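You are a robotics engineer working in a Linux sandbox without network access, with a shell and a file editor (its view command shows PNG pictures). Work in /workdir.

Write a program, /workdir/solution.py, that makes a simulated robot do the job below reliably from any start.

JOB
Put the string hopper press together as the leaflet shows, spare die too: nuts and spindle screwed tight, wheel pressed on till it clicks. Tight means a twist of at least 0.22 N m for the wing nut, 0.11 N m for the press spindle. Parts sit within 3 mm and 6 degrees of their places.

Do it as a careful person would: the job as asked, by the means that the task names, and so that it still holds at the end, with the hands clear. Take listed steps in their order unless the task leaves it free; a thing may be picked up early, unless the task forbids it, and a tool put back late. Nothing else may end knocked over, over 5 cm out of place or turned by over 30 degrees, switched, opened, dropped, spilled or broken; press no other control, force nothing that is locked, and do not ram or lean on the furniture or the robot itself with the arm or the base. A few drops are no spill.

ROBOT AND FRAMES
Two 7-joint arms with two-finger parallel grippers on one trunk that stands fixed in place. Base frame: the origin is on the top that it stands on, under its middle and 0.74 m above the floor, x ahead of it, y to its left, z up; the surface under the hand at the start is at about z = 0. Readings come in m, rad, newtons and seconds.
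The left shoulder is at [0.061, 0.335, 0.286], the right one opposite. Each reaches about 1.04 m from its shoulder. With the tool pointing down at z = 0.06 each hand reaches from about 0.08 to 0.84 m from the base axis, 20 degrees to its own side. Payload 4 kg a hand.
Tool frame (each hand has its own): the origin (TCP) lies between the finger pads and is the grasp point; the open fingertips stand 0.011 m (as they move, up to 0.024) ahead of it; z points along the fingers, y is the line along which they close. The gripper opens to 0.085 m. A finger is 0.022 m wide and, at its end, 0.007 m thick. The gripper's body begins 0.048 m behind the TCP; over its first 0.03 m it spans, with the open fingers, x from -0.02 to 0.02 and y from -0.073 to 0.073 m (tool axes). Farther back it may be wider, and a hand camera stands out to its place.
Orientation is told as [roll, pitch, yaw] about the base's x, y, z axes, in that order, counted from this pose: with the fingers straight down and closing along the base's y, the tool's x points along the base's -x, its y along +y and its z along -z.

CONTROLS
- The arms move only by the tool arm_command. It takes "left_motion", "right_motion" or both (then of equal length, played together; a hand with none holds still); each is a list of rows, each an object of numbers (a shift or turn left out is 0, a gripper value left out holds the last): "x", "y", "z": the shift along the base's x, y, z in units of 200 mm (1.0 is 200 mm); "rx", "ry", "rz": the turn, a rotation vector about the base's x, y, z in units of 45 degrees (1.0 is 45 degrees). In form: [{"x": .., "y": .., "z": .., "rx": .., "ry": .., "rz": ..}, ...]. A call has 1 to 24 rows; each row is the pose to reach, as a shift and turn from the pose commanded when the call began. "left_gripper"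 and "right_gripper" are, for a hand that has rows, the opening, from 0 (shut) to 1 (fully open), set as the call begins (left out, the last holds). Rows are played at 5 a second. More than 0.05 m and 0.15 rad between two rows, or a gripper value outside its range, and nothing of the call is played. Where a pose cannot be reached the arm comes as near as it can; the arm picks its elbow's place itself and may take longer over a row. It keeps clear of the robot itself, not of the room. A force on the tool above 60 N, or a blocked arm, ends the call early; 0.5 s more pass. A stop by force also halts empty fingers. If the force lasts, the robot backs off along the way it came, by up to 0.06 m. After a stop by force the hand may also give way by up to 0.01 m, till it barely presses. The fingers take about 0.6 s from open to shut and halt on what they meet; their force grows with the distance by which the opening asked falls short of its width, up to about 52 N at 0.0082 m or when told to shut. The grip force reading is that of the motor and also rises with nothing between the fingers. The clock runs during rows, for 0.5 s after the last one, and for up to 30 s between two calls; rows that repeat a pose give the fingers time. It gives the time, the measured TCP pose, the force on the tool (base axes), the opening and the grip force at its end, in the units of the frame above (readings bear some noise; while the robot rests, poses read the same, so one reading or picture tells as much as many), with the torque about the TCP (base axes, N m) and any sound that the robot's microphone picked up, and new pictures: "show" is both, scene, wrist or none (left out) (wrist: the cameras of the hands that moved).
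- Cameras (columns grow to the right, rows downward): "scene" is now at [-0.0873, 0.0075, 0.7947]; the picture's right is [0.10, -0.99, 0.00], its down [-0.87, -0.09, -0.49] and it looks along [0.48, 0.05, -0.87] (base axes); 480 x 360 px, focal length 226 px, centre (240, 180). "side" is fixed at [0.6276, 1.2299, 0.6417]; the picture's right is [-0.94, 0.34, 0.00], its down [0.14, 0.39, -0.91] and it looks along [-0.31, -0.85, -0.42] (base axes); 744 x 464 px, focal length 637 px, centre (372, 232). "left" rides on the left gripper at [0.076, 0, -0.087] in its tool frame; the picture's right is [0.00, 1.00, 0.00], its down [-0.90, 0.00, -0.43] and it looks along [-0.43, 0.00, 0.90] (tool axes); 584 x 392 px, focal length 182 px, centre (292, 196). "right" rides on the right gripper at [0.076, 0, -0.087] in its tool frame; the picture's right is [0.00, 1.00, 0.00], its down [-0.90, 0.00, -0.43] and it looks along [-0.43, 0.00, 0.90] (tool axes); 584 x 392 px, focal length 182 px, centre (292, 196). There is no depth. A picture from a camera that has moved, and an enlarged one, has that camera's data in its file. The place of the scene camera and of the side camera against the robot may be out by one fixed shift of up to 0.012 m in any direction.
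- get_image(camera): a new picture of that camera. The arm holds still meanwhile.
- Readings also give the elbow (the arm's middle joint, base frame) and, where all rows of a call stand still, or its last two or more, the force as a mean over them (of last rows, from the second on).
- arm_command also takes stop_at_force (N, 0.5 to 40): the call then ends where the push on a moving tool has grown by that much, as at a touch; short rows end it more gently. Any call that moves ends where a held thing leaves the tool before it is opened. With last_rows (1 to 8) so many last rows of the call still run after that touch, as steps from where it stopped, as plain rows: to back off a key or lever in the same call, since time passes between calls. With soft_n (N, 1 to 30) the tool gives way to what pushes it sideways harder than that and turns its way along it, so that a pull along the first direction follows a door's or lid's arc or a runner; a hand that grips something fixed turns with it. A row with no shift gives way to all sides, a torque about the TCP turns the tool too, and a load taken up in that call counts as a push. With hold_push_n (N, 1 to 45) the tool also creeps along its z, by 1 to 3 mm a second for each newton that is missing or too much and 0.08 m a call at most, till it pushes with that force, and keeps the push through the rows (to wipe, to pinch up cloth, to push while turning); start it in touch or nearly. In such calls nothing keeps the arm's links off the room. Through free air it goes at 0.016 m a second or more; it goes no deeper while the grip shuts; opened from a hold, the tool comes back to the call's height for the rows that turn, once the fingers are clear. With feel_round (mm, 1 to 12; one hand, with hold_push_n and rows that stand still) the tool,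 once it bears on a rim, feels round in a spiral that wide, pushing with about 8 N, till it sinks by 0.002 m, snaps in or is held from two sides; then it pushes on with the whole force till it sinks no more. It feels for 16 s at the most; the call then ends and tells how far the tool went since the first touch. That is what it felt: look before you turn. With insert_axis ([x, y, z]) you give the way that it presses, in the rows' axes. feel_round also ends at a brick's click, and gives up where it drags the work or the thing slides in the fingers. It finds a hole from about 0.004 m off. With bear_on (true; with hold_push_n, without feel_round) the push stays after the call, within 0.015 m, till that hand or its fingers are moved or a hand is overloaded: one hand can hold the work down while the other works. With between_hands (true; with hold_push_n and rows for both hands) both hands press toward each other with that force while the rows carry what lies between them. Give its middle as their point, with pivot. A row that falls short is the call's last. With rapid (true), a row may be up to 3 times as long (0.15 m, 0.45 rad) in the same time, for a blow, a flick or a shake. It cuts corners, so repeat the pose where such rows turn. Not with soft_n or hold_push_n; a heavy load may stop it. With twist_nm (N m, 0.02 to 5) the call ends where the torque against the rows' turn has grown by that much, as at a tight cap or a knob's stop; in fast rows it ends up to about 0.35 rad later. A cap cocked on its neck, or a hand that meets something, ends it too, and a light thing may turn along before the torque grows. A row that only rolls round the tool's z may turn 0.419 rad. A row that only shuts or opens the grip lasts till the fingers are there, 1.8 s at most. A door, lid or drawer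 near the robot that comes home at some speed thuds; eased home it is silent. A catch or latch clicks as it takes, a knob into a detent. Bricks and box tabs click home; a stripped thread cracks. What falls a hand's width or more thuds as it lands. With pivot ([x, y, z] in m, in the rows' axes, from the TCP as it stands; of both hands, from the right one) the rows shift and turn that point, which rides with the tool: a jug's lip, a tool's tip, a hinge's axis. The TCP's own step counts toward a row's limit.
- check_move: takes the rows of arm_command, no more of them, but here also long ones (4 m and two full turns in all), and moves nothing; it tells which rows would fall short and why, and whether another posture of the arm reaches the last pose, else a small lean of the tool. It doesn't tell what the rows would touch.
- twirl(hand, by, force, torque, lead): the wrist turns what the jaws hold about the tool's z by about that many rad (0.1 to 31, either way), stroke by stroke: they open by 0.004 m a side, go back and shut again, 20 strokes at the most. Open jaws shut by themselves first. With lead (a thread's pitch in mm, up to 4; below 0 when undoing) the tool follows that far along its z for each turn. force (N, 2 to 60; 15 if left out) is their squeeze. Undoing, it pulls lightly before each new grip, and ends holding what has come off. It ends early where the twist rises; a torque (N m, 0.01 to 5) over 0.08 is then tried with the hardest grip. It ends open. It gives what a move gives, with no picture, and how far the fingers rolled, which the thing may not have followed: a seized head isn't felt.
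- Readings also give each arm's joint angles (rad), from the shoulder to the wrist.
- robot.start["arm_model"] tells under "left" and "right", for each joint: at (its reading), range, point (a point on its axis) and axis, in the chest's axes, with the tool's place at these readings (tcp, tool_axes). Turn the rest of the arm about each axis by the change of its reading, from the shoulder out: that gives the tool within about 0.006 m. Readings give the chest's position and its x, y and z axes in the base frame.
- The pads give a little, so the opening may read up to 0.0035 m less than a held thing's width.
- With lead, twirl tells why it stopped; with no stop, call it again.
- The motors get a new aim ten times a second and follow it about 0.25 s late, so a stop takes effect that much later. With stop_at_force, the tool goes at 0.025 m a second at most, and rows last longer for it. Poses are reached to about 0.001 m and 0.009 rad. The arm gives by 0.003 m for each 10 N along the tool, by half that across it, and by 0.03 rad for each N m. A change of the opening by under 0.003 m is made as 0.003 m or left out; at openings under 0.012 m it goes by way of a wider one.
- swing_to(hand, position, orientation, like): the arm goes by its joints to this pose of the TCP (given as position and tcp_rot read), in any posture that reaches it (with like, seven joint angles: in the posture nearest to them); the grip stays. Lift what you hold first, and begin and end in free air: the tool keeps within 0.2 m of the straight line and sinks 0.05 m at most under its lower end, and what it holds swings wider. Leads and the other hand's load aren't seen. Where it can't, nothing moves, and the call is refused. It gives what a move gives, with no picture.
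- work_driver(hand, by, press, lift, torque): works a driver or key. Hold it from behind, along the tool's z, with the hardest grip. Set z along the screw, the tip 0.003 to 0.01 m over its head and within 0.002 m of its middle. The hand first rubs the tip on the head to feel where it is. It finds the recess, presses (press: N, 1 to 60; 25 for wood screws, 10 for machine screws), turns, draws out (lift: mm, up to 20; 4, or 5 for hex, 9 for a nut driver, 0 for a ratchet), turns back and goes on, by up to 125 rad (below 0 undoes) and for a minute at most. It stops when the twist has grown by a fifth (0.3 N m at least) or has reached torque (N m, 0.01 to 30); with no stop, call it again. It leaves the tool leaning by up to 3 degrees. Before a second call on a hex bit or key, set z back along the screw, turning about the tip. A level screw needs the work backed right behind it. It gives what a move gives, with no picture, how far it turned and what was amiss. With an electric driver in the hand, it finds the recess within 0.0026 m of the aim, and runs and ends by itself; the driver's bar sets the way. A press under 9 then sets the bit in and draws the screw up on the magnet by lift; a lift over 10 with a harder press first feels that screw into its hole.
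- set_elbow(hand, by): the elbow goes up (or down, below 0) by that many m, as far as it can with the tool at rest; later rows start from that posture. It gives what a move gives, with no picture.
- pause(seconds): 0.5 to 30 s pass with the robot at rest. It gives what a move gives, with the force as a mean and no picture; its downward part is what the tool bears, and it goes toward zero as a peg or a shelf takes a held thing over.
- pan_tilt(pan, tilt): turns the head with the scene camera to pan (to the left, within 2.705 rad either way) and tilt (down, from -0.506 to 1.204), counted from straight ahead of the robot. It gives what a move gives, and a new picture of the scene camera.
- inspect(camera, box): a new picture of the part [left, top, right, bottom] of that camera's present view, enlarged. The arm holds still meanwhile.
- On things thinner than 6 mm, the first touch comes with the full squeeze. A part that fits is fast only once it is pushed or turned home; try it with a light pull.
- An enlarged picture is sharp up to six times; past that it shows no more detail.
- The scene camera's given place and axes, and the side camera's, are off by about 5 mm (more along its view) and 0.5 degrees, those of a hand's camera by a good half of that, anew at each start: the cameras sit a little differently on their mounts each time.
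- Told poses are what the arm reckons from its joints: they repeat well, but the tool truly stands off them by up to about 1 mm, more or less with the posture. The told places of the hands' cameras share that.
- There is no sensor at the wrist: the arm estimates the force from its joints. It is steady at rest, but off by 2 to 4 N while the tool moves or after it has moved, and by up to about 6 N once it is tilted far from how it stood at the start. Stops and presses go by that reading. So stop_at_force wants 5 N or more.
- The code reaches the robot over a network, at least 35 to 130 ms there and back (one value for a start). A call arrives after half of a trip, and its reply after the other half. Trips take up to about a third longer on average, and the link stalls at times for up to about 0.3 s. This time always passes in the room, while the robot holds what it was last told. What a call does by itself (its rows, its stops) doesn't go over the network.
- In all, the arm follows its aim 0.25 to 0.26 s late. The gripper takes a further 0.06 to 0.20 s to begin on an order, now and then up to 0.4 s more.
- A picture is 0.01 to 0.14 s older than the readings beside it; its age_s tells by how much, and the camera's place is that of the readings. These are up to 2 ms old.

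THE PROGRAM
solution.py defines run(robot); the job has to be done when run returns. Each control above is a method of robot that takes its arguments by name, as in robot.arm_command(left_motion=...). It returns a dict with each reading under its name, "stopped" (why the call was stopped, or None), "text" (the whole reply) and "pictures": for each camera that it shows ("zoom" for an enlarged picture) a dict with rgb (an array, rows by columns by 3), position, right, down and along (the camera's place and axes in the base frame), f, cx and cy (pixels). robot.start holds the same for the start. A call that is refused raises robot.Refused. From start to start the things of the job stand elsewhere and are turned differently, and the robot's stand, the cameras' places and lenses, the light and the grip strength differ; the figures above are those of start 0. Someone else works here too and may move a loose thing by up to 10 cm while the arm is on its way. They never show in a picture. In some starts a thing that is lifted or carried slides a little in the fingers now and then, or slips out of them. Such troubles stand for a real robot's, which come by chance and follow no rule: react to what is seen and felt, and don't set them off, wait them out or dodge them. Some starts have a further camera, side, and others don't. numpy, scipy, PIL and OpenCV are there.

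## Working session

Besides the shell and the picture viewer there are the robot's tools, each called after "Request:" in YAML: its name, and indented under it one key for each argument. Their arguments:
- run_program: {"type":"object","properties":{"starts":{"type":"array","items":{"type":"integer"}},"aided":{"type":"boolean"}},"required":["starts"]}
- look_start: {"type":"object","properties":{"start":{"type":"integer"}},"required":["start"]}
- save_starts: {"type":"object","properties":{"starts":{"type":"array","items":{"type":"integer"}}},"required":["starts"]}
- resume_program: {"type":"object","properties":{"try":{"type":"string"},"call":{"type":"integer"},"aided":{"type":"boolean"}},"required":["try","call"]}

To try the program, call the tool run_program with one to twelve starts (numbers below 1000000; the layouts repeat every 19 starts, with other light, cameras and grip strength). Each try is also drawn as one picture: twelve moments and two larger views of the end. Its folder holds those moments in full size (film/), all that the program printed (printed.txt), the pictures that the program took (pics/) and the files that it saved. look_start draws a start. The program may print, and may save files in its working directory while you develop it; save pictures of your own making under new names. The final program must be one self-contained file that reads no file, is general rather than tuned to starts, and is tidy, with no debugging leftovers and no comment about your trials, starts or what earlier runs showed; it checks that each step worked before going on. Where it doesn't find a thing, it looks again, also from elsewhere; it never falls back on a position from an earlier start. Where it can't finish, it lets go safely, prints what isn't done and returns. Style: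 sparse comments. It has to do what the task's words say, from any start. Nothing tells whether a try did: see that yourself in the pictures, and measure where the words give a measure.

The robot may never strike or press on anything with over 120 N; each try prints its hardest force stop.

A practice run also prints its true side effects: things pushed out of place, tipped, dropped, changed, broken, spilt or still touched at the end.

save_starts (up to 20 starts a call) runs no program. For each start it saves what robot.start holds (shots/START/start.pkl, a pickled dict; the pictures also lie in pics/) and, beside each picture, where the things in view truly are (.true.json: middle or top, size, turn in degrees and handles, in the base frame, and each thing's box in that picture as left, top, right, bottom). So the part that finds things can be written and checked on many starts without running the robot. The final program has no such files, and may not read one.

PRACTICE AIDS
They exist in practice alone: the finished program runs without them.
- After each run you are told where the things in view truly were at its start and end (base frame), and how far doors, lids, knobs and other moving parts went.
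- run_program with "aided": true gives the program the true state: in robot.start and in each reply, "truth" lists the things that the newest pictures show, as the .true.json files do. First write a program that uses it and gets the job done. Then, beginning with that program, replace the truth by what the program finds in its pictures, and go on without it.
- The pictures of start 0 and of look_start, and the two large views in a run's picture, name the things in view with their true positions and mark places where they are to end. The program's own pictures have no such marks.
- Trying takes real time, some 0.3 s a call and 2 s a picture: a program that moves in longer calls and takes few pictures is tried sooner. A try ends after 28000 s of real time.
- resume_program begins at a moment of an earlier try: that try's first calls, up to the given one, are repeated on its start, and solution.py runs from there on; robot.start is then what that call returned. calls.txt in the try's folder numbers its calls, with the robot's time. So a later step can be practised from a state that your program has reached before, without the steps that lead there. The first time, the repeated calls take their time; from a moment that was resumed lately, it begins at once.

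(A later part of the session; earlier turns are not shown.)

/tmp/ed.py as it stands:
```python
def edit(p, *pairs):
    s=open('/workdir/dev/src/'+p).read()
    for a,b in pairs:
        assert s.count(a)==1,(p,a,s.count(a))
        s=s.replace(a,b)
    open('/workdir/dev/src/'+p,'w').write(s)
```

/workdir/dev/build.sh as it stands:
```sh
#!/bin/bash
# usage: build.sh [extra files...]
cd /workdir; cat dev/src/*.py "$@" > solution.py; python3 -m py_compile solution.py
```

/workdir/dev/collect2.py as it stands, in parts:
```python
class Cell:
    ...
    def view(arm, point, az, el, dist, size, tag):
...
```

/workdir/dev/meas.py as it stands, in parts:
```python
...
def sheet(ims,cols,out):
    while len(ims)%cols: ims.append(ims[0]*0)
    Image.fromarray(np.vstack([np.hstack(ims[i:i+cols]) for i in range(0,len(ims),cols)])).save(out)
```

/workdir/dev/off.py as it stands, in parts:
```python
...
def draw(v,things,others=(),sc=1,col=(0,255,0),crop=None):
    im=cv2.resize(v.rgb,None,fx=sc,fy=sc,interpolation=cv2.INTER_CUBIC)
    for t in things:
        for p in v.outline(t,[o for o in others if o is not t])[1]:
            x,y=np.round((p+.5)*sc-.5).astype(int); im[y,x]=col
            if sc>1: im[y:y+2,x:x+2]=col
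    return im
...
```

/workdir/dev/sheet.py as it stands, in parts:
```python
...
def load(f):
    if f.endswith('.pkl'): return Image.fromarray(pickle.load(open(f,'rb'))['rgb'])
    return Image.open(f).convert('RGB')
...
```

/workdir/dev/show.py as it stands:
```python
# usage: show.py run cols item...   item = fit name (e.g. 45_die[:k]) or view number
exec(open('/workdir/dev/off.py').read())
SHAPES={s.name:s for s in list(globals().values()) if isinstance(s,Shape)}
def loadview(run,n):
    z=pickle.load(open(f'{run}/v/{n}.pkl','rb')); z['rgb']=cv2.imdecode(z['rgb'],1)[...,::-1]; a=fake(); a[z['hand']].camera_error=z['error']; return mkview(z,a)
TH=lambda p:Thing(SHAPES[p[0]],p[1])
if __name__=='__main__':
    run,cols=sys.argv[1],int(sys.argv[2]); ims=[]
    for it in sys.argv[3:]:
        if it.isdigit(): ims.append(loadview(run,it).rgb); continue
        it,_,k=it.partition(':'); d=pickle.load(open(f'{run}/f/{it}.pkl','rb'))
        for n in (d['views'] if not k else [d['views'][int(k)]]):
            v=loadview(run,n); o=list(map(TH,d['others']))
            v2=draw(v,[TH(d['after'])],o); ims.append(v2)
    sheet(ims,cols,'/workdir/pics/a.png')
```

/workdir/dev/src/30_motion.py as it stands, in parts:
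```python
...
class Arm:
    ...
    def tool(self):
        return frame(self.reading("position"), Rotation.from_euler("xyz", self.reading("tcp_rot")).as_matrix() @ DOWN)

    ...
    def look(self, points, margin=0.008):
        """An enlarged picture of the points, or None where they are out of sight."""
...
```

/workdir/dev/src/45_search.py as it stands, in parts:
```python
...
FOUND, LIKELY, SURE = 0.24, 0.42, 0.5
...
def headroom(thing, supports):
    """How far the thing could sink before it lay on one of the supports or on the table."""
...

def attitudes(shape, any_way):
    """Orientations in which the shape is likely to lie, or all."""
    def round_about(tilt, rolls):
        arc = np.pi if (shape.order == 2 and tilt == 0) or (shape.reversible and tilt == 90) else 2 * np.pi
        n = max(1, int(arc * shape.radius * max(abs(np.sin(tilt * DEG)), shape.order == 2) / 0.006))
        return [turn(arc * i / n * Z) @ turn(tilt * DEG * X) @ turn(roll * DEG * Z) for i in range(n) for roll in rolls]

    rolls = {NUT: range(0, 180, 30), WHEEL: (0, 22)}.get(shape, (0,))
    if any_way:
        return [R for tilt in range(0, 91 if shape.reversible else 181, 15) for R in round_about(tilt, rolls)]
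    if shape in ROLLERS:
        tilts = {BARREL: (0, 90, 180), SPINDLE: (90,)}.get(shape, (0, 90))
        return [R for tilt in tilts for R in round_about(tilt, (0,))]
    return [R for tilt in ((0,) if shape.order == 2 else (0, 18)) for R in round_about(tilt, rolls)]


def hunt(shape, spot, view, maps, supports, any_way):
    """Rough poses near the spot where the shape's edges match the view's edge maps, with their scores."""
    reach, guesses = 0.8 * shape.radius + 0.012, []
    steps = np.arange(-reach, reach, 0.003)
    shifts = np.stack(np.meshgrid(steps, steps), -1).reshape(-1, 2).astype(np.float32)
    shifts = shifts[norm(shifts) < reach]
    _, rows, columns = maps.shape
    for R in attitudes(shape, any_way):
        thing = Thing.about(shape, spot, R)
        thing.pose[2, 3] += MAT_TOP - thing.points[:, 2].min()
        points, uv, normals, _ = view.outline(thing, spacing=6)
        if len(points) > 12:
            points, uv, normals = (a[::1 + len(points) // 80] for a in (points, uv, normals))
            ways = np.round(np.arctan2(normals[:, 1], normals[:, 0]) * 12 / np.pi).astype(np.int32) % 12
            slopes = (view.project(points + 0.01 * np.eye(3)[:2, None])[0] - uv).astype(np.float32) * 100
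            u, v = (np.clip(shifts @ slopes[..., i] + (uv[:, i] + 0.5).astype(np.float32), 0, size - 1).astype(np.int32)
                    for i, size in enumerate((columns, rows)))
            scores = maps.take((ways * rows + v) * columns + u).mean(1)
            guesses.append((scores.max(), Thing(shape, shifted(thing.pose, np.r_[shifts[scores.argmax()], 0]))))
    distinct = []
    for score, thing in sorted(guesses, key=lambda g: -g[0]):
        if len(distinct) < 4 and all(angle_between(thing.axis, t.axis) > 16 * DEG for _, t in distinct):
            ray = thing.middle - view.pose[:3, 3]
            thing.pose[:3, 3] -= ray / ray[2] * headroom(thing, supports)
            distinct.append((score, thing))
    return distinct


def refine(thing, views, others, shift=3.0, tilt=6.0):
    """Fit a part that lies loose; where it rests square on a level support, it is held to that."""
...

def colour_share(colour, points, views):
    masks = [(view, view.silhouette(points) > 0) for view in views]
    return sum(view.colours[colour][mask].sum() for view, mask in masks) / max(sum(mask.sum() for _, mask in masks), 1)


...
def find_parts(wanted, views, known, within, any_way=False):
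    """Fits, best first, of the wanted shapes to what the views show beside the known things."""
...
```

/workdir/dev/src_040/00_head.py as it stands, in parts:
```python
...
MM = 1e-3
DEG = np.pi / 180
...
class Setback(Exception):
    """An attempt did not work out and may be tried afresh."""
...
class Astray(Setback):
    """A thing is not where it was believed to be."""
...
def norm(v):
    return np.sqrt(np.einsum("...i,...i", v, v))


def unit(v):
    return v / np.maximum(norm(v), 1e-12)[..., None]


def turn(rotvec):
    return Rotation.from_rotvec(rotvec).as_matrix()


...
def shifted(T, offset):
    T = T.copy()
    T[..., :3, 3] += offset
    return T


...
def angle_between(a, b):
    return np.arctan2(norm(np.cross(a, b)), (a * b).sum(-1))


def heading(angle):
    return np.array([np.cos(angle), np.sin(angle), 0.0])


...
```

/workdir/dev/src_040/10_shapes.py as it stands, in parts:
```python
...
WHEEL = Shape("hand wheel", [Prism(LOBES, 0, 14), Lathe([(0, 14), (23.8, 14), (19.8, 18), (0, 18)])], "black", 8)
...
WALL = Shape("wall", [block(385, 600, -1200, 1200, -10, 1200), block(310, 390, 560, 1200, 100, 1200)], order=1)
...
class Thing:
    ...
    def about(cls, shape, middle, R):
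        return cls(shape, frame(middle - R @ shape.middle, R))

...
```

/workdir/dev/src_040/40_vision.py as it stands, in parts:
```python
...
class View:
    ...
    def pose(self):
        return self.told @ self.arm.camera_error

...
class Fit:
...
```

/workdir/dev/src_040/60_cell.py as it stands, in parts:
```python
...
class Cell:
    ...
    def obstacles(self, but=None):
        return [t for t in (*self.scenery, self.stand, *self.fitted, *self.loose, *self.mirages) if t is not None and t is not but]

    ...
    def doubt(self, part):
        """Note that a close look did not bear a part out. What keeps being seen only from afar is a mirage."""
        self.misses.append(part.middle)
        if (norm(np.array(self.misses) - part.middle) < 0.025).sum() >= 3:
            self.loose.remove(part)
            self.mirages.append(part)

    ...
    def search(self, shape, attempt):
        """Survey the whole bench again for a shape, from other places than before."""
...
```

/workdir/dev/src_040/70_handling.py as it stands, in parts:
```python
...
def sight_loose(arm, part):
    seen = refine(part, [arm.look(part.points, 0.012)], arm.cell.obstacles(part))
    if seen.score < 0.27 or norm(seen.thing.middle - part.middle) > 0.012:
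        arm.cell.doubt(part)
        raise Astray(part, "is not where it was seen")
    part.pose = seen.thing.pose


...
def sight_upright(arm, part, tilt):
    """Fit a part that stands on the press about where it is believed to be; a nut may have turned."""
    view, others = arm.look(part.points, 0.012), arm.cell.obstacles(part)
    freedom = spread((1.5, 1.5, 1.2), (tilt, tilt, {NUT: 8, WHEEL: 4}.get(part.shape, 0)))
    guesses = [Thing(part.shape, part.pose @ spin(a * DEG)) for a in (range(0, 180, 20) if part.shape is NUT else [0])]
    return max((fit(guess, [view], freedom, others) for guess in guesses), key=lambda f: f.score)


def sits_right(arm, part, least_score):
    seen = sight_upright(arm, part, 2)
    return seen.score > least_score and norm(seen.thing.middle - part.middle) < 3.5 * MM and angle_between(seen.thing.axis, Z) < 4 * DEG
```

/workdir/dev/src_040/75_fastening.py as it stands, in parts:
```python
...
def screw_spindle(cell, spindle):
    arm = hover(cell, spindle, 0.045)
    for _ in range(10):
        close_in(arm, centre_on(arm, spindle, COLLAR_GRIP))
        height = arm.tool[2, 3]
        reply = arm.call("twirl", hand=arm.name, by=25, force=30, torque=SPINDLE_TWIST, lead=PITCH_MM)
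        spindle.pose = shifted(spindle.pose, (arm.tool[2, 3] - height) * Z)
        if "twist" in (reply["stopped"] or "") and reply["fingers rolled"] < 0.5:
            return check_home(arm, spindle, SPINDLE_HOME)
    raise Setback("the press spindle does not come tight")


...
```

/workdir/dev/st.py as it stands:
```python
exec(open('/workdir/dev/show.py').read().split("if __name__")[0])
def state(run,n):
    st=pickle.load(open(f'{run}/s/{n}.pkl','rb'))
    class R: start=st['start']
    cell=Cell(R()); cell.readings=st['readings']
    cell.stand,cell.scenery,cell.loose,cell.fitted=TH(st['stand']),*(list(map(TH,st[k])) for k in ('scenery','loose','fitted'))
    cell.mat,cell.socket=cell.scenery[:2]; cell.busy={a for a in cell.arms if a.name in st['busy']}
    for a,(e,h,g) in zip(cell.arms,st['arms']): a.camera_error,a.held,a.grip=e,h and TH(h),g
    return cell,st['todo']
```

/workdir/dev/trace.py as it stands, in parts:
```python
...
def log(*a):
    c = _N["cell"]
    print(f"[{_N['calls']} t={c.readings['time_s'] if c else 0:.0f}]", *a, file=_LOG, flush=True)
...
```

View /workdir/pics/a.png

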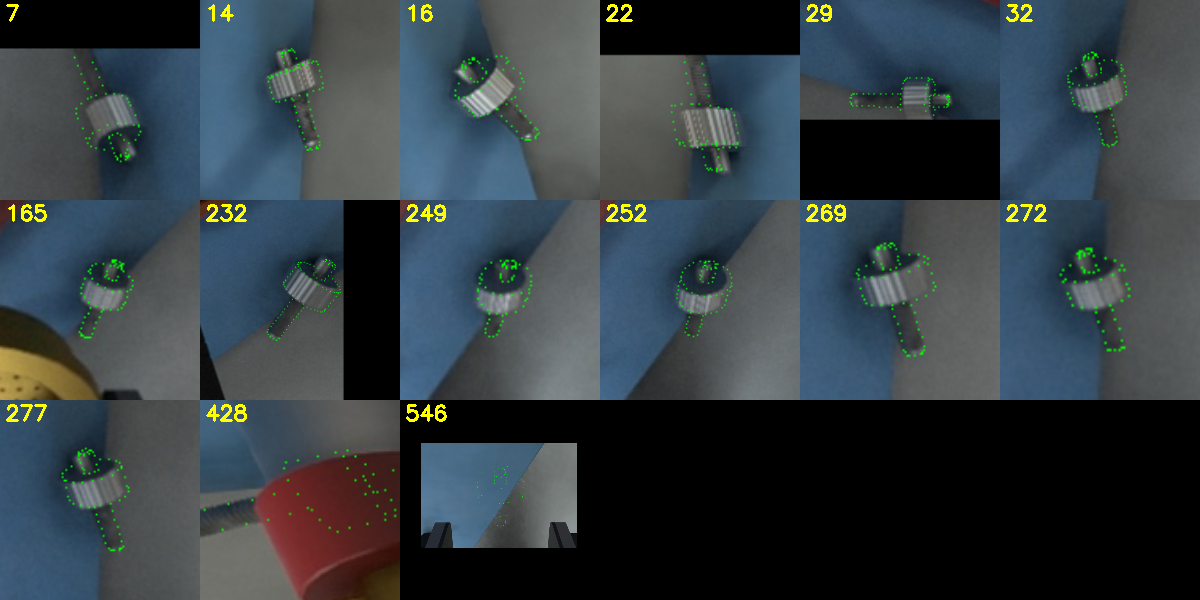

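```bash
cd /workdir; cat > /tmp/scratch/e.py <<'E'
exec(open('/tmp/ed.py').read())
edit('75_fastening.py',
('''        spindle.pose = shifted(spindle.pose, (arm.tool[2, 3] - height) * Z)
''','''        if arm.opening < COLLAR_GRIP.width - 3 * MM:
            raise Setback("the fingers missed the press spindle's collar")
        spindle.pose = shifted(spindle.pose, (arm.tool[2, 3] - height) * Z)
'''))
E
python3 /tmp/scratch/e.py; W=175 dev/lg.sh runs/040_start59 600 700 | grep -av "swing\|gripper': 1.0\|STEP" | cut -c1-175 | head -60
```

```text
[600 t=1232] sight_loose hand wheel [600] score 0.50 n 574 d [-0.9  0.2  1.8] r [ 0.2  0.3 -0.3] at [ 181.3 -147.9   19.2] tilt 18.2
[601 t=1234]     arm_c l [ 11.9  -0.1 -36.   -0.    0.4  -0.3] {'stop_at_force': 9} -> [ 171.2 -147.6   50. ] F [-2.9 -2.5  0. ] T [ 39. -22. -27.] o 74.1 ff 0.1 j7 0.922  
[602 t=1234] sight_loose hand wheel [602] score 0.56 n 574 d [ 0.1 -0.  -0.2] r [0.  0.1 0. ] at [ 181.4 -147.9   19. ] tilt 18.0
[603 t=1236]     arm_c l [  6.3  -0.3 -19.2   0.1  -0.    0.1] {'stop_at_force': 9} -> [ 177.7 -148.3   31.2] F [ 0.  -2.8  2.6] T [ 44.  20. -22.] o 73.6 ff 0.1 j7 0.901  
[604 t=1238]     arm_c l [0 0 0 0 0 0] {'left_gripper': 0.0} -> [ 177.6 -148.2   31.2] F [-0.4 -2.6  2.8] T [ 42.  13. -26.] o 53.6 ff 40.7 j7 0.899  
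[605 t=1239]     arm_c l [ 0.  0. 60.  0.  0.  0.]  -> [ 177.3 -147.7   91.3] F [-0.2 -2.4 -1.2] T [ 31.  -1. -31.] o 53.6 ff 40.5 j7 1.0  
[606 t=1239] sight_held hand wheel [606] score 0.65 n 611 d [0.2 0.1 0.4] r [-0.1 -0.2 -0.1] at [ 181.  -147.4   78.6] tilt 18.1
[609 t=1245] !!!! SETBACK the hand wheel slipped out of the fingers
[617 t=1262] find_parts ['hand wheel'] [615, 617] cpu 2 
  found      hand wheel 0.48 [ 532.3 -106.4   24.2] tilt 171
[617 t=1262] plan hand wheel cpu 2.5 from [ 532.3 -106.4   24.2] to press spindle [390.7 -34.7 206.6] right 2.99 w 56 z [-0.24, -0.1, 0.97] at [ 3.6  1.5 -7.5]
[618 t=1268]     arm_c r [0 0 0 0 0 0] {'right_gripper': 0.871} -> [437.4  40.3 296.2] F [-0.3 -0.9 -1.3] T [23. -9. 13.] o 74.1 ff 0.2 j7 1.372  
[620 t=1270] sight_loose hand wheel [620] score 0.17 n 194 d [ 1.7  0.2 -4.6] r [9.2 2.1 3.8] at [ 534.1 -106.2   19.6] tilt 180.0
[620 t=1270] !!!! SETBACK the hand wheel is not where it was seen
[625 t=1275] update hand wheel [623, 625] score 0.49 n 163 d [-0.3  1.4 -5. ] r [9.2 2.1 4.2] at [ 532.  -105.    19.2] tilt 180.0
[625 t=1275] find_parts [] [623, 625] cpu 0
[625 t=1275] plan hand wheel cpu 2.4 from [ 532.  -105.    19.2] to press spindle [390.7 -34.7 206.6] right 2.79 w 56 z [-0.26, 0.0, 0.97] at [ 3.9 -0.  -7.5]
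[626 t=1279]     arm_c r [0 0 0 0 0 0] {'right_gripper': 0.871} -> [448.8 -56.6 296.7] F [ 0.1 -1.6 -0.7] T [21.  0. -4.] o 74.1 ff 0.1 j7 1.78  
[628 t=1281] sight_loose hand wheel [628] score 0.21 n 159 d [ 2.4 -0.8  0.1] r [-0.   0.  -2.5] at [ 534.4 -105.8   19.4] tilt 180.0
[628 t=1281] !!!! SETBACK the hand wheel is not where it was seen
[633 t=1286] update hand wheel [631, 633] score 0.46 n 159 d [ 0.3  0.2 -0. ] r [-0.   0.  -0.3] at [ 532.3 -104.8   19.2] tilt 180.0
[633 t=1286] find_parts [] [631, 633] cpu 0
[633 t=1286] plan hand wheel cpu 2.3 from [ 532.3 -104.8   19.2] to press spindle [390.7 -34.7 206.6] right 3.00 w 56 z [-0.26, 0.0, 0.97] at [  4.7  -0.  -10.4]
[634 t=1290]     arm_c r [0 0 0 0 0 0] {'right_gripper': 0.871} -> [456.2 -29.7 296.3] F [-0.7 -2.8 -0.8] T [ 32. -16.  20.] o 74.1 ff 0.1 j7 1.356  
[636 t=1292] sight_loose hand wheel [636] score 0.24 n 171 d [ 0.8 -0.6 -0. ] r [-0.  -0.   4.5] at [ 533.1 -105.4   19.2] tilt 180.0
[636 t=1292] !!!! SETBACK the hand wheel is not where it was seen
[641 t=1297] find_parts ['hand wheel'] [639, 641] cpu 1
[641 t=1297] !!!! SETBACK the hand wheel was not found
[657 t=1325] find_parts ['hand wheel'] [645, 647, 649, 653, 655, 657] cpu 11
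[657 t=1325] !!!! SETBACK the hand wheel was not found
[674 t=1366] find_parts ['hand wheel'] [662, 664, 666, 670, 672, 674] cpu 1 
  found      hand wheel 0.57 [ 532.  -105.3   30.5] tilt 150
[674 t=1366] plan hand wheel cpu 0.4 from [ 532.  -105.3   30.5] to SNATCH left 1.85 w 58 z [-0.17, -0.21, 0.96] at [ 2.2  2.5 -3.2]
[675 t=1368]     arm_c l [0 0 0 0 0 0] {'left_gripper': 0.795} -> [284.7 185.7 366.2] F [ 1.1 -0.6 -0.6] T [  7.  19. -27.] o 68.4 ff 0.1 j7 1.103  
[677 t=1374] sight_loose hand wheel [677] score 0.70 n 330 d [1.2 0.3 2.4] r [ 1.8 -6.9  1.6] at [ 533.2 -105.    32.8] tilt 143.2
[678 t=1377]     arm_c l [  8.1  -1.7 -37.7   1.9  -7.    1.6] {'stop_at_force': 9} -> [ 522.  -107.1   63.2] F [-1.1 -1.   0.4] T [ 23.  -1. -37.] o 68.4 ff 0.1 j7 -0.738  
[679 t=1377] sight_loose hand wheel [679] score 0.72 n 330 d [-0.2  0.1 -0.1] r [-0.1 -0.  -0. ] at [ 533.1 -105.    32.8] tilt 143.2
[680 t=1379]     arm_c l [  6.3   1.8 -18.7   0.   -0.1   0.1] {'stop_at_force': 9} -> [ 528.1 -105.2   44. ] F [ 0.3 -1.2  0.9] T [ 32.  21. -25.] o 68.4 ff 0.0 j7 -0.738  
[681 t=1380]     arm_c l [ 0.2 -0.1  0.5 -0.   0.4  0.1]  -> [ 528.1 -105.2   45.3] F [ 0.  -0.9  1.1] T [ 28.  15. -30.] o 68.4 ff 0.1 j7 -0.733  
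[682 t=1382]     arm_c l [0 0 0 0 0 0] {'left_gripper': 0.0} -> [ 528.1 -105.5   45.6] F [ 0.2 -1.1  3.4] T [ 37.  25. -23.] o 57.2 ff 40.8 j7 -0.735  
[683 t=1383]     arm_c l [ 0.  0. 60.  0.  0.  0.]  -> [ 527.5 -105.4  104.6] F [-0.4 -1.5 -1.8] T [ 28.   3. -36.] o 57.2 ff 41.2 j7 -0.733  
[683 t=1383] SETDOWN left
[685 t=1387] !!!! SETBACK the hand wheel slipped out of the fingers
[690 t=1392] find_parts ['hand wheel'] [688, 690] cpu 1 
  found      hand wheel 0.72 [478.5 267.9  19.4] tilt 180
[690 t=1392] plan hand wheel cpu 3.7 from [478.5 267.9  19.4] to press spindle [390.7 -34.7 206.6] left 2.49 w 56 z [0.0, 0.0, 1.0] at [ 0. -0. -8.]
[691 t=1398]     arm_c l [0 0 0 0 0 0] {'left_gripper': 0.871} -> [424.6 231.9 295.7] F [-0.8 -2.2  0.2] T [ 34.   9. -38.] o 74.4 ff 0.1 j7 -1.276  
[693 t=1402] sight_loose hand wheel [693] score 0.77 n 275 d [-0.   0.8  1.5] r [-0.  -0.  -0.2] at [478.5 268.7  21. ] tilt 180.0
[694 t=1404]     arm_c l [  0.2   1.2 -38.9   0.2  -0.2  -0.4] {'stop_at_force': 9} -> [478.4 268.9  57.4] F [ 0.3 -1.5  0. ] T [ 12.  38. -14.] o 74.4 ff 0.0 j7 -1.4  
[695 t=1404] sight_loose hand wheel [695] score 0.79 n 276 d [ 0.2  0.1 -0.5] r [-0.  0. -0.] at [478.7 268.8  20.5] tilt 180.0
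[696 t=1406]     arm_c l [  0.3  -0.1 -19.9  -0.3   0.1  -0.1] {'stop_at_force': 9} -> [479.  268.7  37.8] F [-0.6 -1.7  3.5] T [ 29.   7. -16.] o 74.4 ff 0.2 j7 -1.367  
[697 t=1408]     arm_c l [0 0 0 0 0 0] {'left_gripper': 0.0} -> [478.8 268.5  37.5] F [ 0.5 -0.5  0.7] T [ 12.  24. -13.] o 53.6 ff 40.6 j7 -1.361  
[698 t=1409]     arm_c l [ 0.  0. 60.  0.  0.  0.]  -> [478.5 268.4  98.3] F [ 2.1 -1.4 -1.2] T [ 16.  52. -24.] o 53.6 ff 40.7 j7 -1.468  
[699 t=1409] sight_held hand wheel [699] score 0.85 n 269 d [ 0.1  0.2 -0.2] r [-0.1  0.4  0.1] at [478.5 269.   81.5] tilt 179.6
[699 t=1409] HANDOVER from left w 56 at [ 501.  -140.2  357.2] z [[-0.11, -0.99, -0.04], [0.11, 0.99, 0.04]]
```

```bash
cd /tmp/scratch; ls /workdir/runs/040_start59/s | tr '\n' ' '; cat > m4.py <<'E'
exec(open('/workdir/dev/st.py').read())
run='/workdir/runs/040_start59'
true=TH(pickle.load(open(run+'/f/679_wheel.pkl','rb'))['after'])
cell,todo=state(run,617)
known=[t for t in cell.obstacles() if t.shape not in (WALL,WHEEL)]
ims=[]
for ns in ((615,617),(623,625),(620,),(628,),(639,641)):
    views=[loadview(run,n) for n in ns]
    r=refine(true,views,known); print(ns,'true',round(r.score,2),r.count,round(angle_between(r.thing.axis,Z)/DEG),headroom(r.thing,known))
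    for f in find_parts([WHEEL],views,known,lambda p:norm((p-true.middle)[:,:2])<.1,True): print('  found',round(f.score,2),f.thing.middle,round(angle_between(f.thing.axis,Z)/DEG))
    ims.append(draw(views[0],[true]))
sheet(ims[:4],2,'/workdir/pics/a.png')
E
python3 m4.py
```

```text
117.pkl 136.pkl 163.pkl 170.pkl 179.pkl 205.pkl 228.pkl 251.pkl 273.pkl 296.pkl 319.pkl 33.pkl 438.pkl 44.pkl 49.pkl 555.pkl 596.pkl 609.pkl 617.pkl 620.pkl 625.pkl 628.pkl 633.pkl 636.pkl 641.pkl 657.pkl 674.pkl 685.pkl 690.pkl 71.pkl 95.pkl (615, 617) true 0.55 190 144 -0.000437828157524342
  found 0.46 [ 0.532 -0.106  0.024] 171
(623, 625) true 0.61 188 143 0.0008176900335427305
  found 0.48 [ 0.532 -0.105  0.019] 180
(620,) true 0.71 317 143 0.0004948630649708255
(628,) true 0.71 331 143 0.0003103186358849701
(639, 641) true 0.6 188 143 0.0012694952841839566
  found 0.51 [ 0.532 -0.105  0.025] 174
```

View /workdir/pics/a.png

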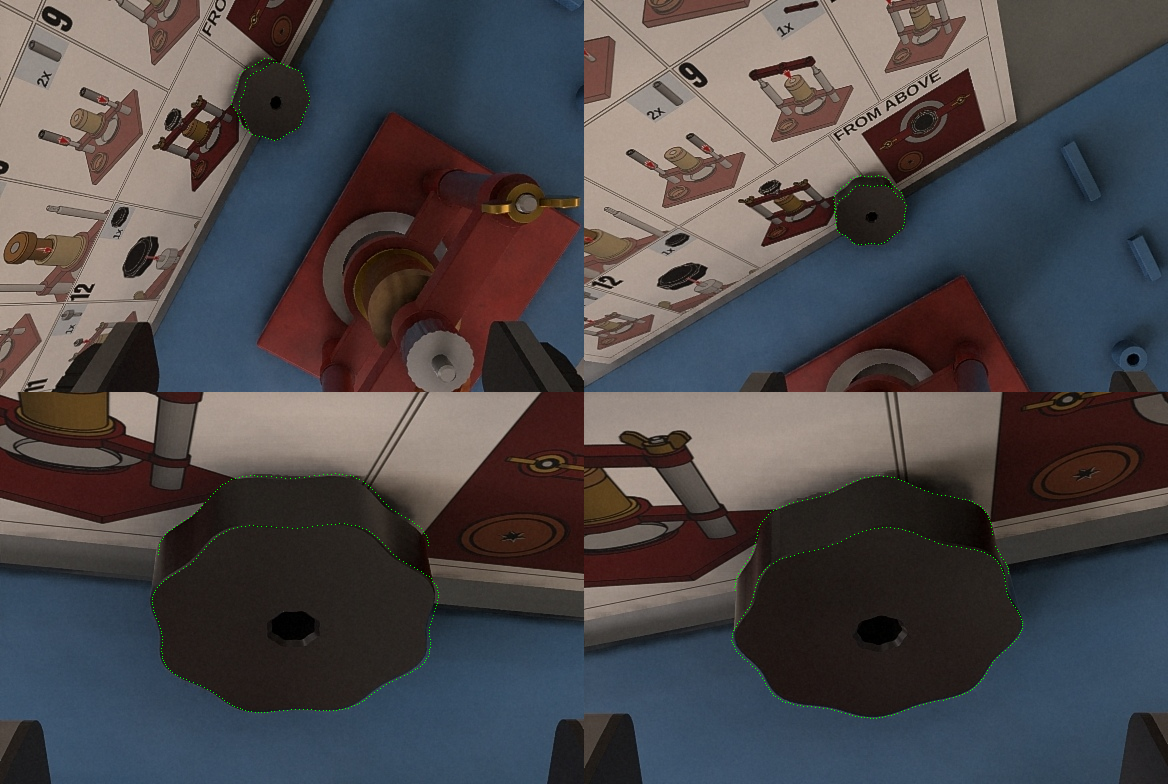

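```bash
cd /tmp/scratch; cat > m5.py <<'E'
exec(open('/workdir/dev/st.py').read())
import os,re
def wide(part,view,others):
    best=Fit(part)
    for a in range(6):
        g=Thing.about(part.shape,part.middle,turn(25*DEG*heading(a*np.pi/3))@part.pose[:3,:3])
        g.pose[2,3]-=headroom(g,others)
        r=refine(g,[view],others,5,10)
        if r.score>best.score: best=r
    return best
for run in sorted(glob.glob('/workdir/runs/03[89]_*')+glob.glob('/workdir/runs/040_*')):
    L=open(run+'/log.txt',errors='ignore').read().split('\n')
    for i,l in enumerate(L):
        if 'is not where it was seen' in l and 'sight_loose' in L[i-1] and 'spindle' not in l:
            n=re.match(r'\[(\d+)',l).group(1); f=glob.glob(f'{run}/f/{n}_*.pkl')
            if not f: continue
            d=pickle.load(open(f[0],'rb')); part=TH(d['before']); o=list(map(TH,d['others'])); v=loadview(run,d['views'][0])
            r0=refine(part,[v],o); t=time.time(); r1=refine(part,[v],o,7,20); r2=wide(part,v,o)
            desc=lambda r:'%.2f d%2.0f a%2.0f'%(r.score,norm(r.thing.middle-part.middle)*1e3,angle_between(r.thing.axis,part.axis)/DEG)
            print(run[-11:],n,part.shape.name,'|',desc(r0),'|',desc(r1),'|',desc(r2),'%.1fs'%(time.time()-t))
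E
python3 m5.py
```

```text
038_start47 210 barrel | 0.02 d 4 a 0 | 0.03 d 5 a 0 | 0.04 d10 a 0 0.9s
038_start47 487 wing nut | 0.11 d 3 a 9 | 0.14 d 8 a23 | 0.15 d 6 a20 0.6s
038_start49 232 long spacer | 0.18 d 3 a10 | 0.19 d 3 a10 | 0.41 d 3 a14 0.5s
038_start49 240 long spacer | 0.18 d 2 a10 | 0.20 d 2 a11 | 0.40 d 2 a14 0.5s
038_start49 248 long spacer | 0.20 d 2 a11 | 0.16 d 4 a11 | 0.41 d 2 a14 0.4s
038_start49 256 long spacer | 0.18 d 3 a11 | 0.19 d 2 a10 | 0.40 d 2 a14 0.4s
038_start49 264 long spacer | 0.18 d 2 a11 | 0.19 d 2 a10 | 0.40 d 2 a14 0.5s
038_start49 272 long spacer | 0.17 d 3 a10 | 0.18 d 2 a11 | 0.40 d 3 a14 0.5s
038_start49 280 long spacer | 0.21 d 2 a11 | 0.16 d 3 a11 | 0.40 d 2 a14 0.5s
038_start49 288 long spacer | 0.17 d 2 a10 | 0.21 d 2 a11 | 0.40 d 2 a14 0.5s
038_start49 296 long spacer | 0.19 d 3 a10 | 0.18 d 2 a10 | 0.40 d 2 a14 0.5s
038_start49 304 long spacer | 0.19 d 2 a10 | 0.17 d 3 a11 | 0.40 d 2 a14 0.4s
038_start49 312 long spacer | 0.20 d 2 a11 | 0.20 d 2 a11 | 0.40 d 2 a14 0.4s
038_start49 320 long spacer | 0.18 d 2 a10 | 0.19 d 2 a10 | 0.40 d 2 a14 0.5s
038_start52 40 star die | 0.11 d 9 a16 | 0.22 d 2 a 0 | 0.67 d 2 a24 0.8s
038_start52 48 star die | 0.13 d 5 a14 | 0.14 d 5 a17 | 0.69 d 4 a31 0.8s
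038_start52 58 star die | 0.17 d 3 a12 | 0.17 d 3 a12 | 0.68 d 1 a20 0.9s
038_start52 328 wing nut | 0.05 d 5 a 4 | 0.04 d 6 a10 | 0.09 d 5 a 0 0.6s
038_start52 462 wing nut | 0.13 d 5 a 9 | 0.15 d 5 a23 | 0.16 d 6 a27 0.5s
038_start54 185 barrel | 0.03 d 2 a 0 | 0.04 d12 a 0 | 0.07 d 9 a34 0.8s
039_start57 348 wing nut | 0.14 d 4 a 5 | 0.17 d 1 a 4 | 0.22 d 3 a33 0.4s
039_start60 439 wing nut | 0.21 d 4 a10 | 0.28 d 4 a14 | 0.65 d 5 a 3 0.6s
040_start59 170 noodle die | 0.03 d 3 a 0 | 0.03 d 1 a 0 | 0.05 d10 a25 1.0s
040_start59 620 hand wheel | 0.28 d 3 a12 | 0.17 d 5 a 9 | 0.47 d 7 a34 0.4s
040_start59 628 hand wheel | 0.25 d 1 a 0 | 0.25 d 1 a 0 | 0.30 d 6 a 6 0.4s
040_start59 636 hand wheel | 0.23 d 2 a 0 | 0.22 d 2 a 0 | 0.31 d 6 a16 0.4s
040_start67 37 star die | 0.06 d 2 a 0 | 0.06 d 2 a 0 | 0.06 d10 a22 0.9s
040_start70 88 short spacer | 0.10 d 1 a 0 | 0.09 d 5 a 0 | 0.14 d14 a20 0.5s
```

```bash
cd /tmp/scratch; cat > m6.py <<'E'
src=open('m5.py').read()
a,b=src.index('def wide'),src.index('for run in')
exec(src[:a])
def wide(part,view,others):
    rng=np.random.default_rng(0); best=Fit(part)
    for size in (25,25,12):
        base=best.thing if size<20 else part
        for rot in rng.normal(0,size*DEG,(10,3)):
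            g=Thing.about(part.shape,base.middle,turn(rot)@base.pose[:3,:3])
            g.pose[2,3]-=headroom(g,others)
            best=max(best,refine(g,[view],others,4,10),key=lambda f:f.score)
    return best
exec(src[b:].replace("and 'spindle' not in l","and not ('start49' in run and i>450)"))
E
python3 m6.py
```

```text
038_start47 210 barrel | 0.02 d 4 a 0 | 0.03 d 5 a 0 | 0.05 d 6 a43 2.9s
038_start47 487 wing nut | 0.11 d 3 a 9 | 0.14 d 8 a23 | 0.22 d 9 a31 2.0s
038_start49 232 long spacer | 0.18 d 3 a10 | 0.19 d 3 a10 | 0.34 d10 a14 2.0s
038_start49 240 long spacer | 0.18 d 2 a10 | 0.20 d 2 a11 | 0.35 d 9 a14 2.1s
038_start49 248 long spacer | 0.20 d 2 a11 | 0.16 d 4 a11 | 0.48 d 7 a14 2.0s
038_start49 256 long spacer | 0.18 d 3 a11 | 0.19 d 2 a10 | 0.34 d10 a14 2.0s
038_start49 264 long spacer | 0.18 d 2 a11 | 0.19 d 2 a10 | 0.28 d13 a14 2.0s
038_start49 272 long spacer | 0.17 d 3 a10 | 0.18 d 2 a11 | 0.29 d10 a14 2.0s
038_start49 280 long spacer | 0.21 d 2 a11 | 0.16 d 3 a11 | 0.34 d 9 a14 2.0s
038_start49 288 long spacer | 0.17 d 2 a10 | 0.21 d 2 a11 | 0.34 d 9 a14 2.0s
038_start49 296 long spacer | 0.19 d 3 a10 | 0.18 d 2 a10 | 0.30 d10 a14 2.1s
038_start49 304 long spacer | 0.19 d 2 a10 | 0.17 d 3 a11 | 0.34 d10 a15 2.0s
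038_start49 312 long spacer | 0.20 d 2 a11 | 0.20 d 2 a11 | 0.45 d 5 a15 1.9s
038_start49 320 long spacer | 0.18 d 2 a10 | 0.19 d 2 a10 | 0.33 d13 a14 2.1s
038_start50 550 press spindle | 0.06 d 1 a 1 | 0.12 d13 a26 | 0.13 d10 a42 1.9s
038_start51 577 press spindle | 0.02 d 9 a 6 | 0.05 d 8 a 9 | 0.34 d 8 a15 2.4s
038_start51 592 press spindle | 0.30 d 1 a 1 | 0.30 d 1 a 1 | 0.30 d 1 a 1 2.2s
038_start51 607 press spindle | 0.30 d 1 a 1 | 0.30 d 1 a 1 | 0.30 d 1 a 1 2.1s
038_start51 622 press spindle | 0.32 d 1 a 0 | 0.32 d 1 a 0 | 0.33 d 1 a 0 2.1s
038_start51 635 press spindle | 0.35 d 2 a 0 | 0.35 d 2 a 0 | 0.35 d 2 a 1 2.1s
038_start51 650 press spindle | 0.34 d 0 a 0 | 0.34 d 0 a 0 | 0.34 d 0 a 0 2.4s
038_start51 665 press spindle | 0.30 d 1 a 1 | 0.30 d 1 a 1 | 0.30 d 1 a 1 2.1s
038_start51 678 press spindle | 0.34 d 2 a 1 | 0.34 d 2 a 1 | 0.34 d 2 a 1 2.1s
038_start51 691 press spindle | 0.32 d 1 a 0 | 0.32 d 1 a 0 | 0.33 d 1 a 1 2.2s
038_start51 706 press spindle | 0.33 d 0 a 0 | 0.33 d 0 a 0 | 0.33 d 0 a 0 2.3s
038_start51 721 press spindle | 0.30 d 1 a 1 | 0.30 d 1 a 1 | 0.30 d 1 a 1 2.1s
038_start51 736 press spindle | 0.30 d 1 a 0 | 0.30 d 1 a 0 | 0.31 d 1 a 0 2.1s
038_start52 40 star die | 0.11 d 9 a16 | 0.22 d 2 a 0 | 0.67 d 2 a24 3.3s
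038_start52 48 star die | 0.13 d 5 a14 | 0.14 d 5 a17 | 0.70 d 4 a31 3.1s
038_start52 58 star die | 0.17 d 3 a12 | 0.17 d 3 a12 | 0.68 d 1 a20 3.5s
038_start52 328 wing nut | 0.05 d 5 a 4 | 0.04 d 6 a10 | 0.11 d 3 a35 2.1s
038_start52 462 wing nut | 0.13 d 5 a 9 | 0.15 d 5 a23 | 0.55 d13 a57 2.1s
038_start53 595 press spindle | 0.09 d 2 a 0 | 0.13 d 8 a12 | 0.19 d18 a63 2.0s
038_start54 185 barrel | 0.03 d 2 a 0 | 0.04 d12 a 0 | 0.09 d10 a62 2.8s
039_start54 543 press spindle | 0.06 d 3 a 6 | 0.07 d 3 a 0 | 0.16 d 7 a27 2.1s
039_start56 625 press spindle | 0.02 d 1 a 2 | 0.04 d15 a18 | 0.07 d18 a90 1.7s
039_start57 348 wing nut | 0.14 d 4 a 5 | 0.17 d 1 a 4 | 0.29 d 4 a28 1.4s
039_start57 611 press spindle | 0.08 d 2 a 8 | 0.08 d 2 a 5 | 0.12 d14 a46 1.9s
039_start57 641 press spindle | 0.07 d 2 a 5 | 0.12 d14 a 3 | 0.13 d 5 a34 1.9s
039_start58 520 press spindle | 0.10 d 1 a 2 | 0.10 d 1 a 2 | 0.20 d17 a 1 1.7s
039_start60 439 wing nut | 0.21 d 4 a10 | 0.28 d 4 a14 | 0.66 d 5 a 3 2.3s
039_start61 535 press spindle | 0.08 d 1 a 0 | 0.08 d 1 a 0 | 0.13 d 9 a26 2.1s
039_start61 589 press spindle | 0.07 d 0 a 0 | 0.08 d 2 a 0 | 0.11 d10 a 2 1.9s
040_start59 170 noodle die | 0.03 d 3 a 0 | 0.03 d 1 a 0 | 0.06 d14 a43 3.8s
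040_start59 620 hand wheel | 0.28 d 3 a12 | 0.17 d 5 a 9 | 0.34 d 8 a19 2.1s
040_start59 628 hand wheel | 0.25 d 1 a 0 | 0.25 d 1 a 0 | 0.29 d 8 a19 1.6s
040_start59 636 hand wheel | 0.23 d 2 a 0 | 0.22 d 2 a 0 | 0.32 d 5 a19 1.9s
040_start64 632 press spindle | 0.08 d 2 a 1 | 0.08 d 4 a 1 | 0.16 d11 a35 2.0s
040_start65 540 press spindle | 0.12 d 0 a 1 | 0.11 d 1 a 2 | 0.19 d14 a 3 2.7s
040_start66 546 press spindle | 0.05 d 5 a 3 | 0.04 d12 a 5 | 0.16 d 9 a63 2.2s
040_start66 560 press spindle | 0.12 d 6 a 2 | 0.12 d14 a27 | 0.32 d60 a19 1.2s
040_start66 573 press spindle | 0.07 d 1 a 7 | 0.18 d10 a16 | 0.31 d70 a31 1.2s
040_start66 584 press spindle | 0.03 d 1 a 2 | 0.02 d 9 a 4 | 0.03 d61 a26 0.4s
040_start66 644 press spindle | 0.02 d 1 a 1 | 0.03 d 8 a36 | 0.29 d60 a43 0.8s
040_start66 711 press spindle | 0.15 d 3 a 7 | 0.09 d 6 a13 | 0.17 d 8 a49 1.5s
040_start66 726 press spindle | 0.06 d 5 a 7 | 0.08 d 5 a39 | 0.09 d47 a64 1.3s
040_start66 738 press spindle | 0.18 d 7 a 1 | 0.12 d11 a14 | 0.18 d46 a60 1.3s
040_start66 749 press spindle | 0.07 d 7 a 5 | 0.09 d11 a 8 | 0.13 d51 a45 1.4s
040_start67 37 star die | 0.06 d 2 a 0 | 0.06 d 2 a 0 | 0.08 d15 a38 3.7s
040_start67 625 press spindle | 0.10 d 6 a 3 | 0.06 d 3 a17 | 0.18 d10 a44 2.0s
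040_start69 531 press spindle | 0.07 d 5 a 0 | 0.07 d 4 a 5 | 0.22 d10 a29 2.3s
040_start70 88 short spacer | 0.10 d 1 a 0 | 0.09 d 5 a 0 | 0.15 d 6 a53 1.6s
040_start70 553 press spindle | 0.08 d 2 a 0 | 0.08 d 2 a 0 | 0.11 d 3 a30 2.2s
040_start72 558 press spindle | 0.09 d 4 a 4 | 0.13 d11 a 2 | 0.20 d20 a90 2.5s
040_start73 557 press spindle | 0.09 d 5 a 1 | 0.12 d14 a 4 | 0.18 d19 a35 2.3s
```

```bash
cd /workdir; cat > /tmp/scratch/e.py <<'E'
exec(open('/tmp/ed.py').read())
edit('45_search.py',
('''def attitudes(shape''','''def grounded(thing, view, supports):
    """The thing moved along the line of sight till it rests on the supports."""
    ray = unit(thing.middle - view.pose[:3, 3])
    return Thing(thing.shape, shifted(thing.pose, -ray / min(ray[2], -0.3) * headroom(thing, supports)))


def attitudes(shape'''),
('''            ray = thing.middle - view.pose[:3, 3]
            thing.pose[:3, 3] -= ray / ray[2] * headroom(thing, supports)
            distinct.append((score, thing))
''','''            distinct.append((score, grounded(thing, view, supports)))
'''),
('''def colour_share(''','''def refine_widely(thing, view, others):
    """Fit a part from many tilts, for it may lean on something."""
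    rng, best = np.random.default_rng(0), Fit(thing)
    for size in (28, 18, 10):
        guesses = [Thing.about(thing.shape, best.thing.middle, turn(rot) @ best.thing.pose[:3, :3])
                   for rot in rng.normal(0, size * DEG, (12, 3))]
        best = max(best, *(refine(grounded(g, view, others), [view], others, 4, 10) for g in guesses), key=lambda f: f.score)
    return best


def colour_share('''))
edit('70_handling.py',
('''    seen = refine(part, [arm.look(part.points, 0.012)], arm.cell.obstacles(part))
    if seen.score < 0.27 or norm(seen.thing.middle - part.middle) > 0.012:
        arm.cell.doubt(part)
        raise Astray(part, "is not where it was seen")
    part.pose = seen.thing.pose
''','''    view, others = arm.look(part.points, 0.012), arm.cell.obstacles(part)
    seen = refine(part, [view], others)
    if view and seen.score < 0.33 and (leaning := refine_widely(part, view, others)).score > SURE:
        part.pose = leaning.thing.pose
        raise Setback(f"the {part.shape.name} lies otherwise than it seemed from afar")
    if seen.score < 0.27 or norm(seen.thing.middle - part.middle) > 0.012:
        arm.cell.doubt(part)
        raise Astray(part, "is not where it was seen")
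    part.pose = seen.thing.pose
'''))
E
python3 /tmp/scratch/e.py; cd /tmp/scratch; cat > m6.py <<'E'
src=open('m5.py').read()
a,b=src.index('def wide'),src.index('for run in')
exec(src[:a])
wide=refine_widely
exec(src[b:].replace("and 'spindle' not in l","and 'spindle' not in l and not ('start49' in run and i>450)").replace("desc(r1),'|',",""))
E
python3 m6.py | grep -v "start49 2[4-9]\|start49 3"
```

```text
038_start47 210 barrel | 0.02 d 4 a 0 | 0.05 d12 a32 3.4s
038_start47 487 wing nut | 0.11 d 3 a 9 | 0.25 d 8 a74 2.4s
038_start49 232 long spacer | 0.18 d 3 a10 | 0.45 d 7 a13 2.2s
038_start52 40 star die | 0.11 d 9 a16 | 0.67 d 2 a24 4.0s
038_start52 48 star die | 0.13 d 5 a14 | 0.70 d 4 a31 4.1s
038_start52 58 star die | 0.17 d 3 a12 | 0.68 d 1 a20 4.6s
038_start52 328 wing nut | 0.05 d 5 a 4 | 0.12 d11 a38 2.7s
038_start52 462 wing nut | 0.13 d 5 a 9 | 0.24 d 3 a46 2.1s
038_start54 185 barrel | 0.03 d 2 a 0 | 0.13 d 9 a63 3.0s
039_start57 348 wing nut | 0.14 d 4 a 5 | 0.35 d 3 a39 1.9s
039_start60 439 wing nut | 0.21 d 4 a10 | 0.66 d 5 a 3 2.7s
040_start59 170 noodle die | 0.03 d 3 a 0 | 0.07 d27 a27 4.3s
040_start59 620 hand wheel | 0.28 d 3 a12 | 0.71 d 8 a36 2.1s
040_start59 628 hand wheel | 0.25 d 1 a 0 | 0.71 d12 a37 2.1s
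040_start59 636 hand wheel | 0.23 d 2 a 0 | 0.71 d12 a37 2.1s
040_start67 37 star die | 0.06 d 2 a 0 | 0.06 d14 a29 4.4s
040_start70 88 short spacer | 0.10 d 1 a 0 | 0.16 d15 a22 2.1s
```

```bash
cd /workdir; grep -n "_quiet\|_fitlog" dev/trace.py | cut -c1-200; cat > /tmp/scratch/slips.py <<'E'
import glob,re,sys
for run in sorted(sum((glob.glob(f'/workdir/runs/{p}_*') for p in sys.argv[1:]),[])):
    try: L=open(run+'/log.txt',errors='ignore').read().split('\n')
    except: continue
    for i,l in enumerate(L):
        m=re.search(r'SETBACK the (.*) slipped',l)
        if not m: continue
        pos=[re.search(r'-> \[([^\]]*)\]',x) for x in L[max(0,i-8):i] if '->' in x]
        pos=[[round(float(v)) for v in p.group(1).split()] for p in pos][-2:]
        held=[x for x in L[max(0,i-8):i] if 'sight_held' in x or 'sight_loose' in x]
        f=next((x for x in L[i:i+120] if 'found      '+m.group(1) in x or ('update '+m.group(1) in x)),'')
        print(run[-11:],m.group(1),L[i-1].split()[2],pos,'tilt',held[-1].split()[-1] if held else '','=>',f.split(m.group(1))[-1][:50])
E
python3 /tmp/scratch/slips.py '03[0-9]' 040
```

```text
40:def _fitlog(f):
55:def _quiet(f):
64:fit, refine = _fitlog(fit), _fitlog(refine)
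65:find_parts, find_plate, calibrate, choose_plan = map(_quiet, (find_parts, find_plate, calibrate, choose_plan))
036_start41 short spacer arm_c [[296, 204, 48], [296, 204, 108]] tilt 0.0 =>  [96, 98] score 0.53 n 146 d [-0.9 -0.4  0.1] r [-
036_start43 short spacer arm_c [[129, 256, 38], [129, 256, 98]] tilt 0.0 =>  0.45 [106.5 287.2  12.3] tilt 86
036_start45 hand wheel swing [[151, -186, 83], [251, -89, 203]] tilt 0.8 =>  0.74 [235.1 -78.   14.3] tilt 175
037_start44 catch dish swing [[261, -666, 358], [493, -255, 166]] tilt 115.0 => 
038_start53 star die swing [[513, 265, 97], [492, 280, 155]] tilt 0.1 =>  0.65 [482.4 265.   18.7] tilt 0
038_start54 top bridge arm_c [[386, -221, 44], [386, -221, 105]] tilt 0.0 =>  0.53 [ 400.3 -224.8   30.2] tilt 180 
038_start56 short spacer swing [[262, 236, 110], [291, 187, 136]] tilt 0.2 =>  0.63 [272.5 204.7  30. ] tilt 0
039_start57 short spacer arm_c [[244, 437, 47], [244, 436, 107]] tilt 0.0 =>  0.54 [172.2 513.8  10.7] tilt 90
039_start57 long spacer swing [[239, -107, 309], [314, -157, 335]] tilt 90.1 =>  0.62 [ 242.6 -118.8   30.2] tilt 75 
040_start59 star die arm_c [[356, 324, 37], [356, 324, 98]] tilt 0.0 =>  0.68 [355.5 327.2  18.8] tilt 0
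040_start59 hand wheel swing [[438, -19, 297], [482, -35, 267]] tilt 18.1 =>  0.48 [ 532.3 -106.4   24.2] tilt 171
040_start59 hand wheel swing [[527, -106, 135], [448, 221, 134]] tilt 143.2 =>  0.72 [478.5 267.9  19.4] tilt 180
040_start64 wing nut swing [[295, -266, 106], [442, -263, 93]] tilt 88.3 =>  0.57 [ 439.7 -253.3   17.6] tilt 119
040_start67 star die arm_c [[395, 420, 38], [395, 419, 98]] tilt 0.0 =>  0.69 [410.  414.4  18.5] tilt 0
040_start67 noodle die swing [[288, 495, 101], [345, 462, 120]] tilt 0.3 =>  0.69 [326.7 469.2  18.3] tilt 0
040_start67 noodle die arm_c [[327, 469, 41], [327, 468, 101]] tilt 0.0 =>  0.72 [327.4 468.7  18.7] tilt 0
040_start67 long spacer arm_c [[178, 91, 73], [178, 91, 134]] tilt 0.0 =>  0.59 [167.6  91.3  39.8] tilt 0 
040_start67 long spacer swing [[274, 245, 143], [344, 231, 218]] tilt 0.5 =>  0.53 [382.5 202.9  21.2] tilt 90
040_start68 noodle die swing [[168, 167, 97], [408, -6, 206]] tilt 14.6 =>  0.70 [404.    5.1  18.7] tilt 0
040_start68 barrel swing [[361, 402, 94], [455, 428, 166]] tilt 89.9 => 
```

```bash
cd /workdir; sed -i 's/^find_parts, find_plate, calibrate, choose_plan = map(_quiet, (find_parts, find_plate, calibrate, choose_plan))/find_parts, find_plate, calibrate, choose_plan, refine_widely = map(_quiet, (find_parts, find_plate, calibrate, choose_plan, refine_widely))/' dev/trace.py; sed -n 55,66p dev/trace.py | cut -c1-160; dev/build.sh dev/trace.py; df -h /workdir | tail -1
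```

```text
def _quiet(f):
    def g(*a, **k):
        _N["depth"] += 1; t0 = time.process_time()
        try: r = f(*a, **k)
        finally: _N["depth"] -= 1
        if f.__name__ == "find_parts": log("find_parts", [s.name for s in a[0]] if len(a[0]) < 6 else len(a[0]), [v.n_ for v in a[1]], "cpu %.0f" % (time.proces
        if f.__name__ == "choose_plan": log("plan", a[1].name, "cpu %.1f" % (time.process_time() - t0), "from", r.part.middle * 1e3, "to", *((r.goal.host.shape.
        return r
    return g
fit, refine = _fitlog(fit), _fitlog(refine)
find_parts, find_plate, calibrate, choose_plan, refine_widely = map(_quiet, (find_parts, find_plate, calibrate, choose_plan, refine_widely))
_ho, _sd = hand_over, set_down
/dev/vda        252G  4.7G   77G   6% /
```

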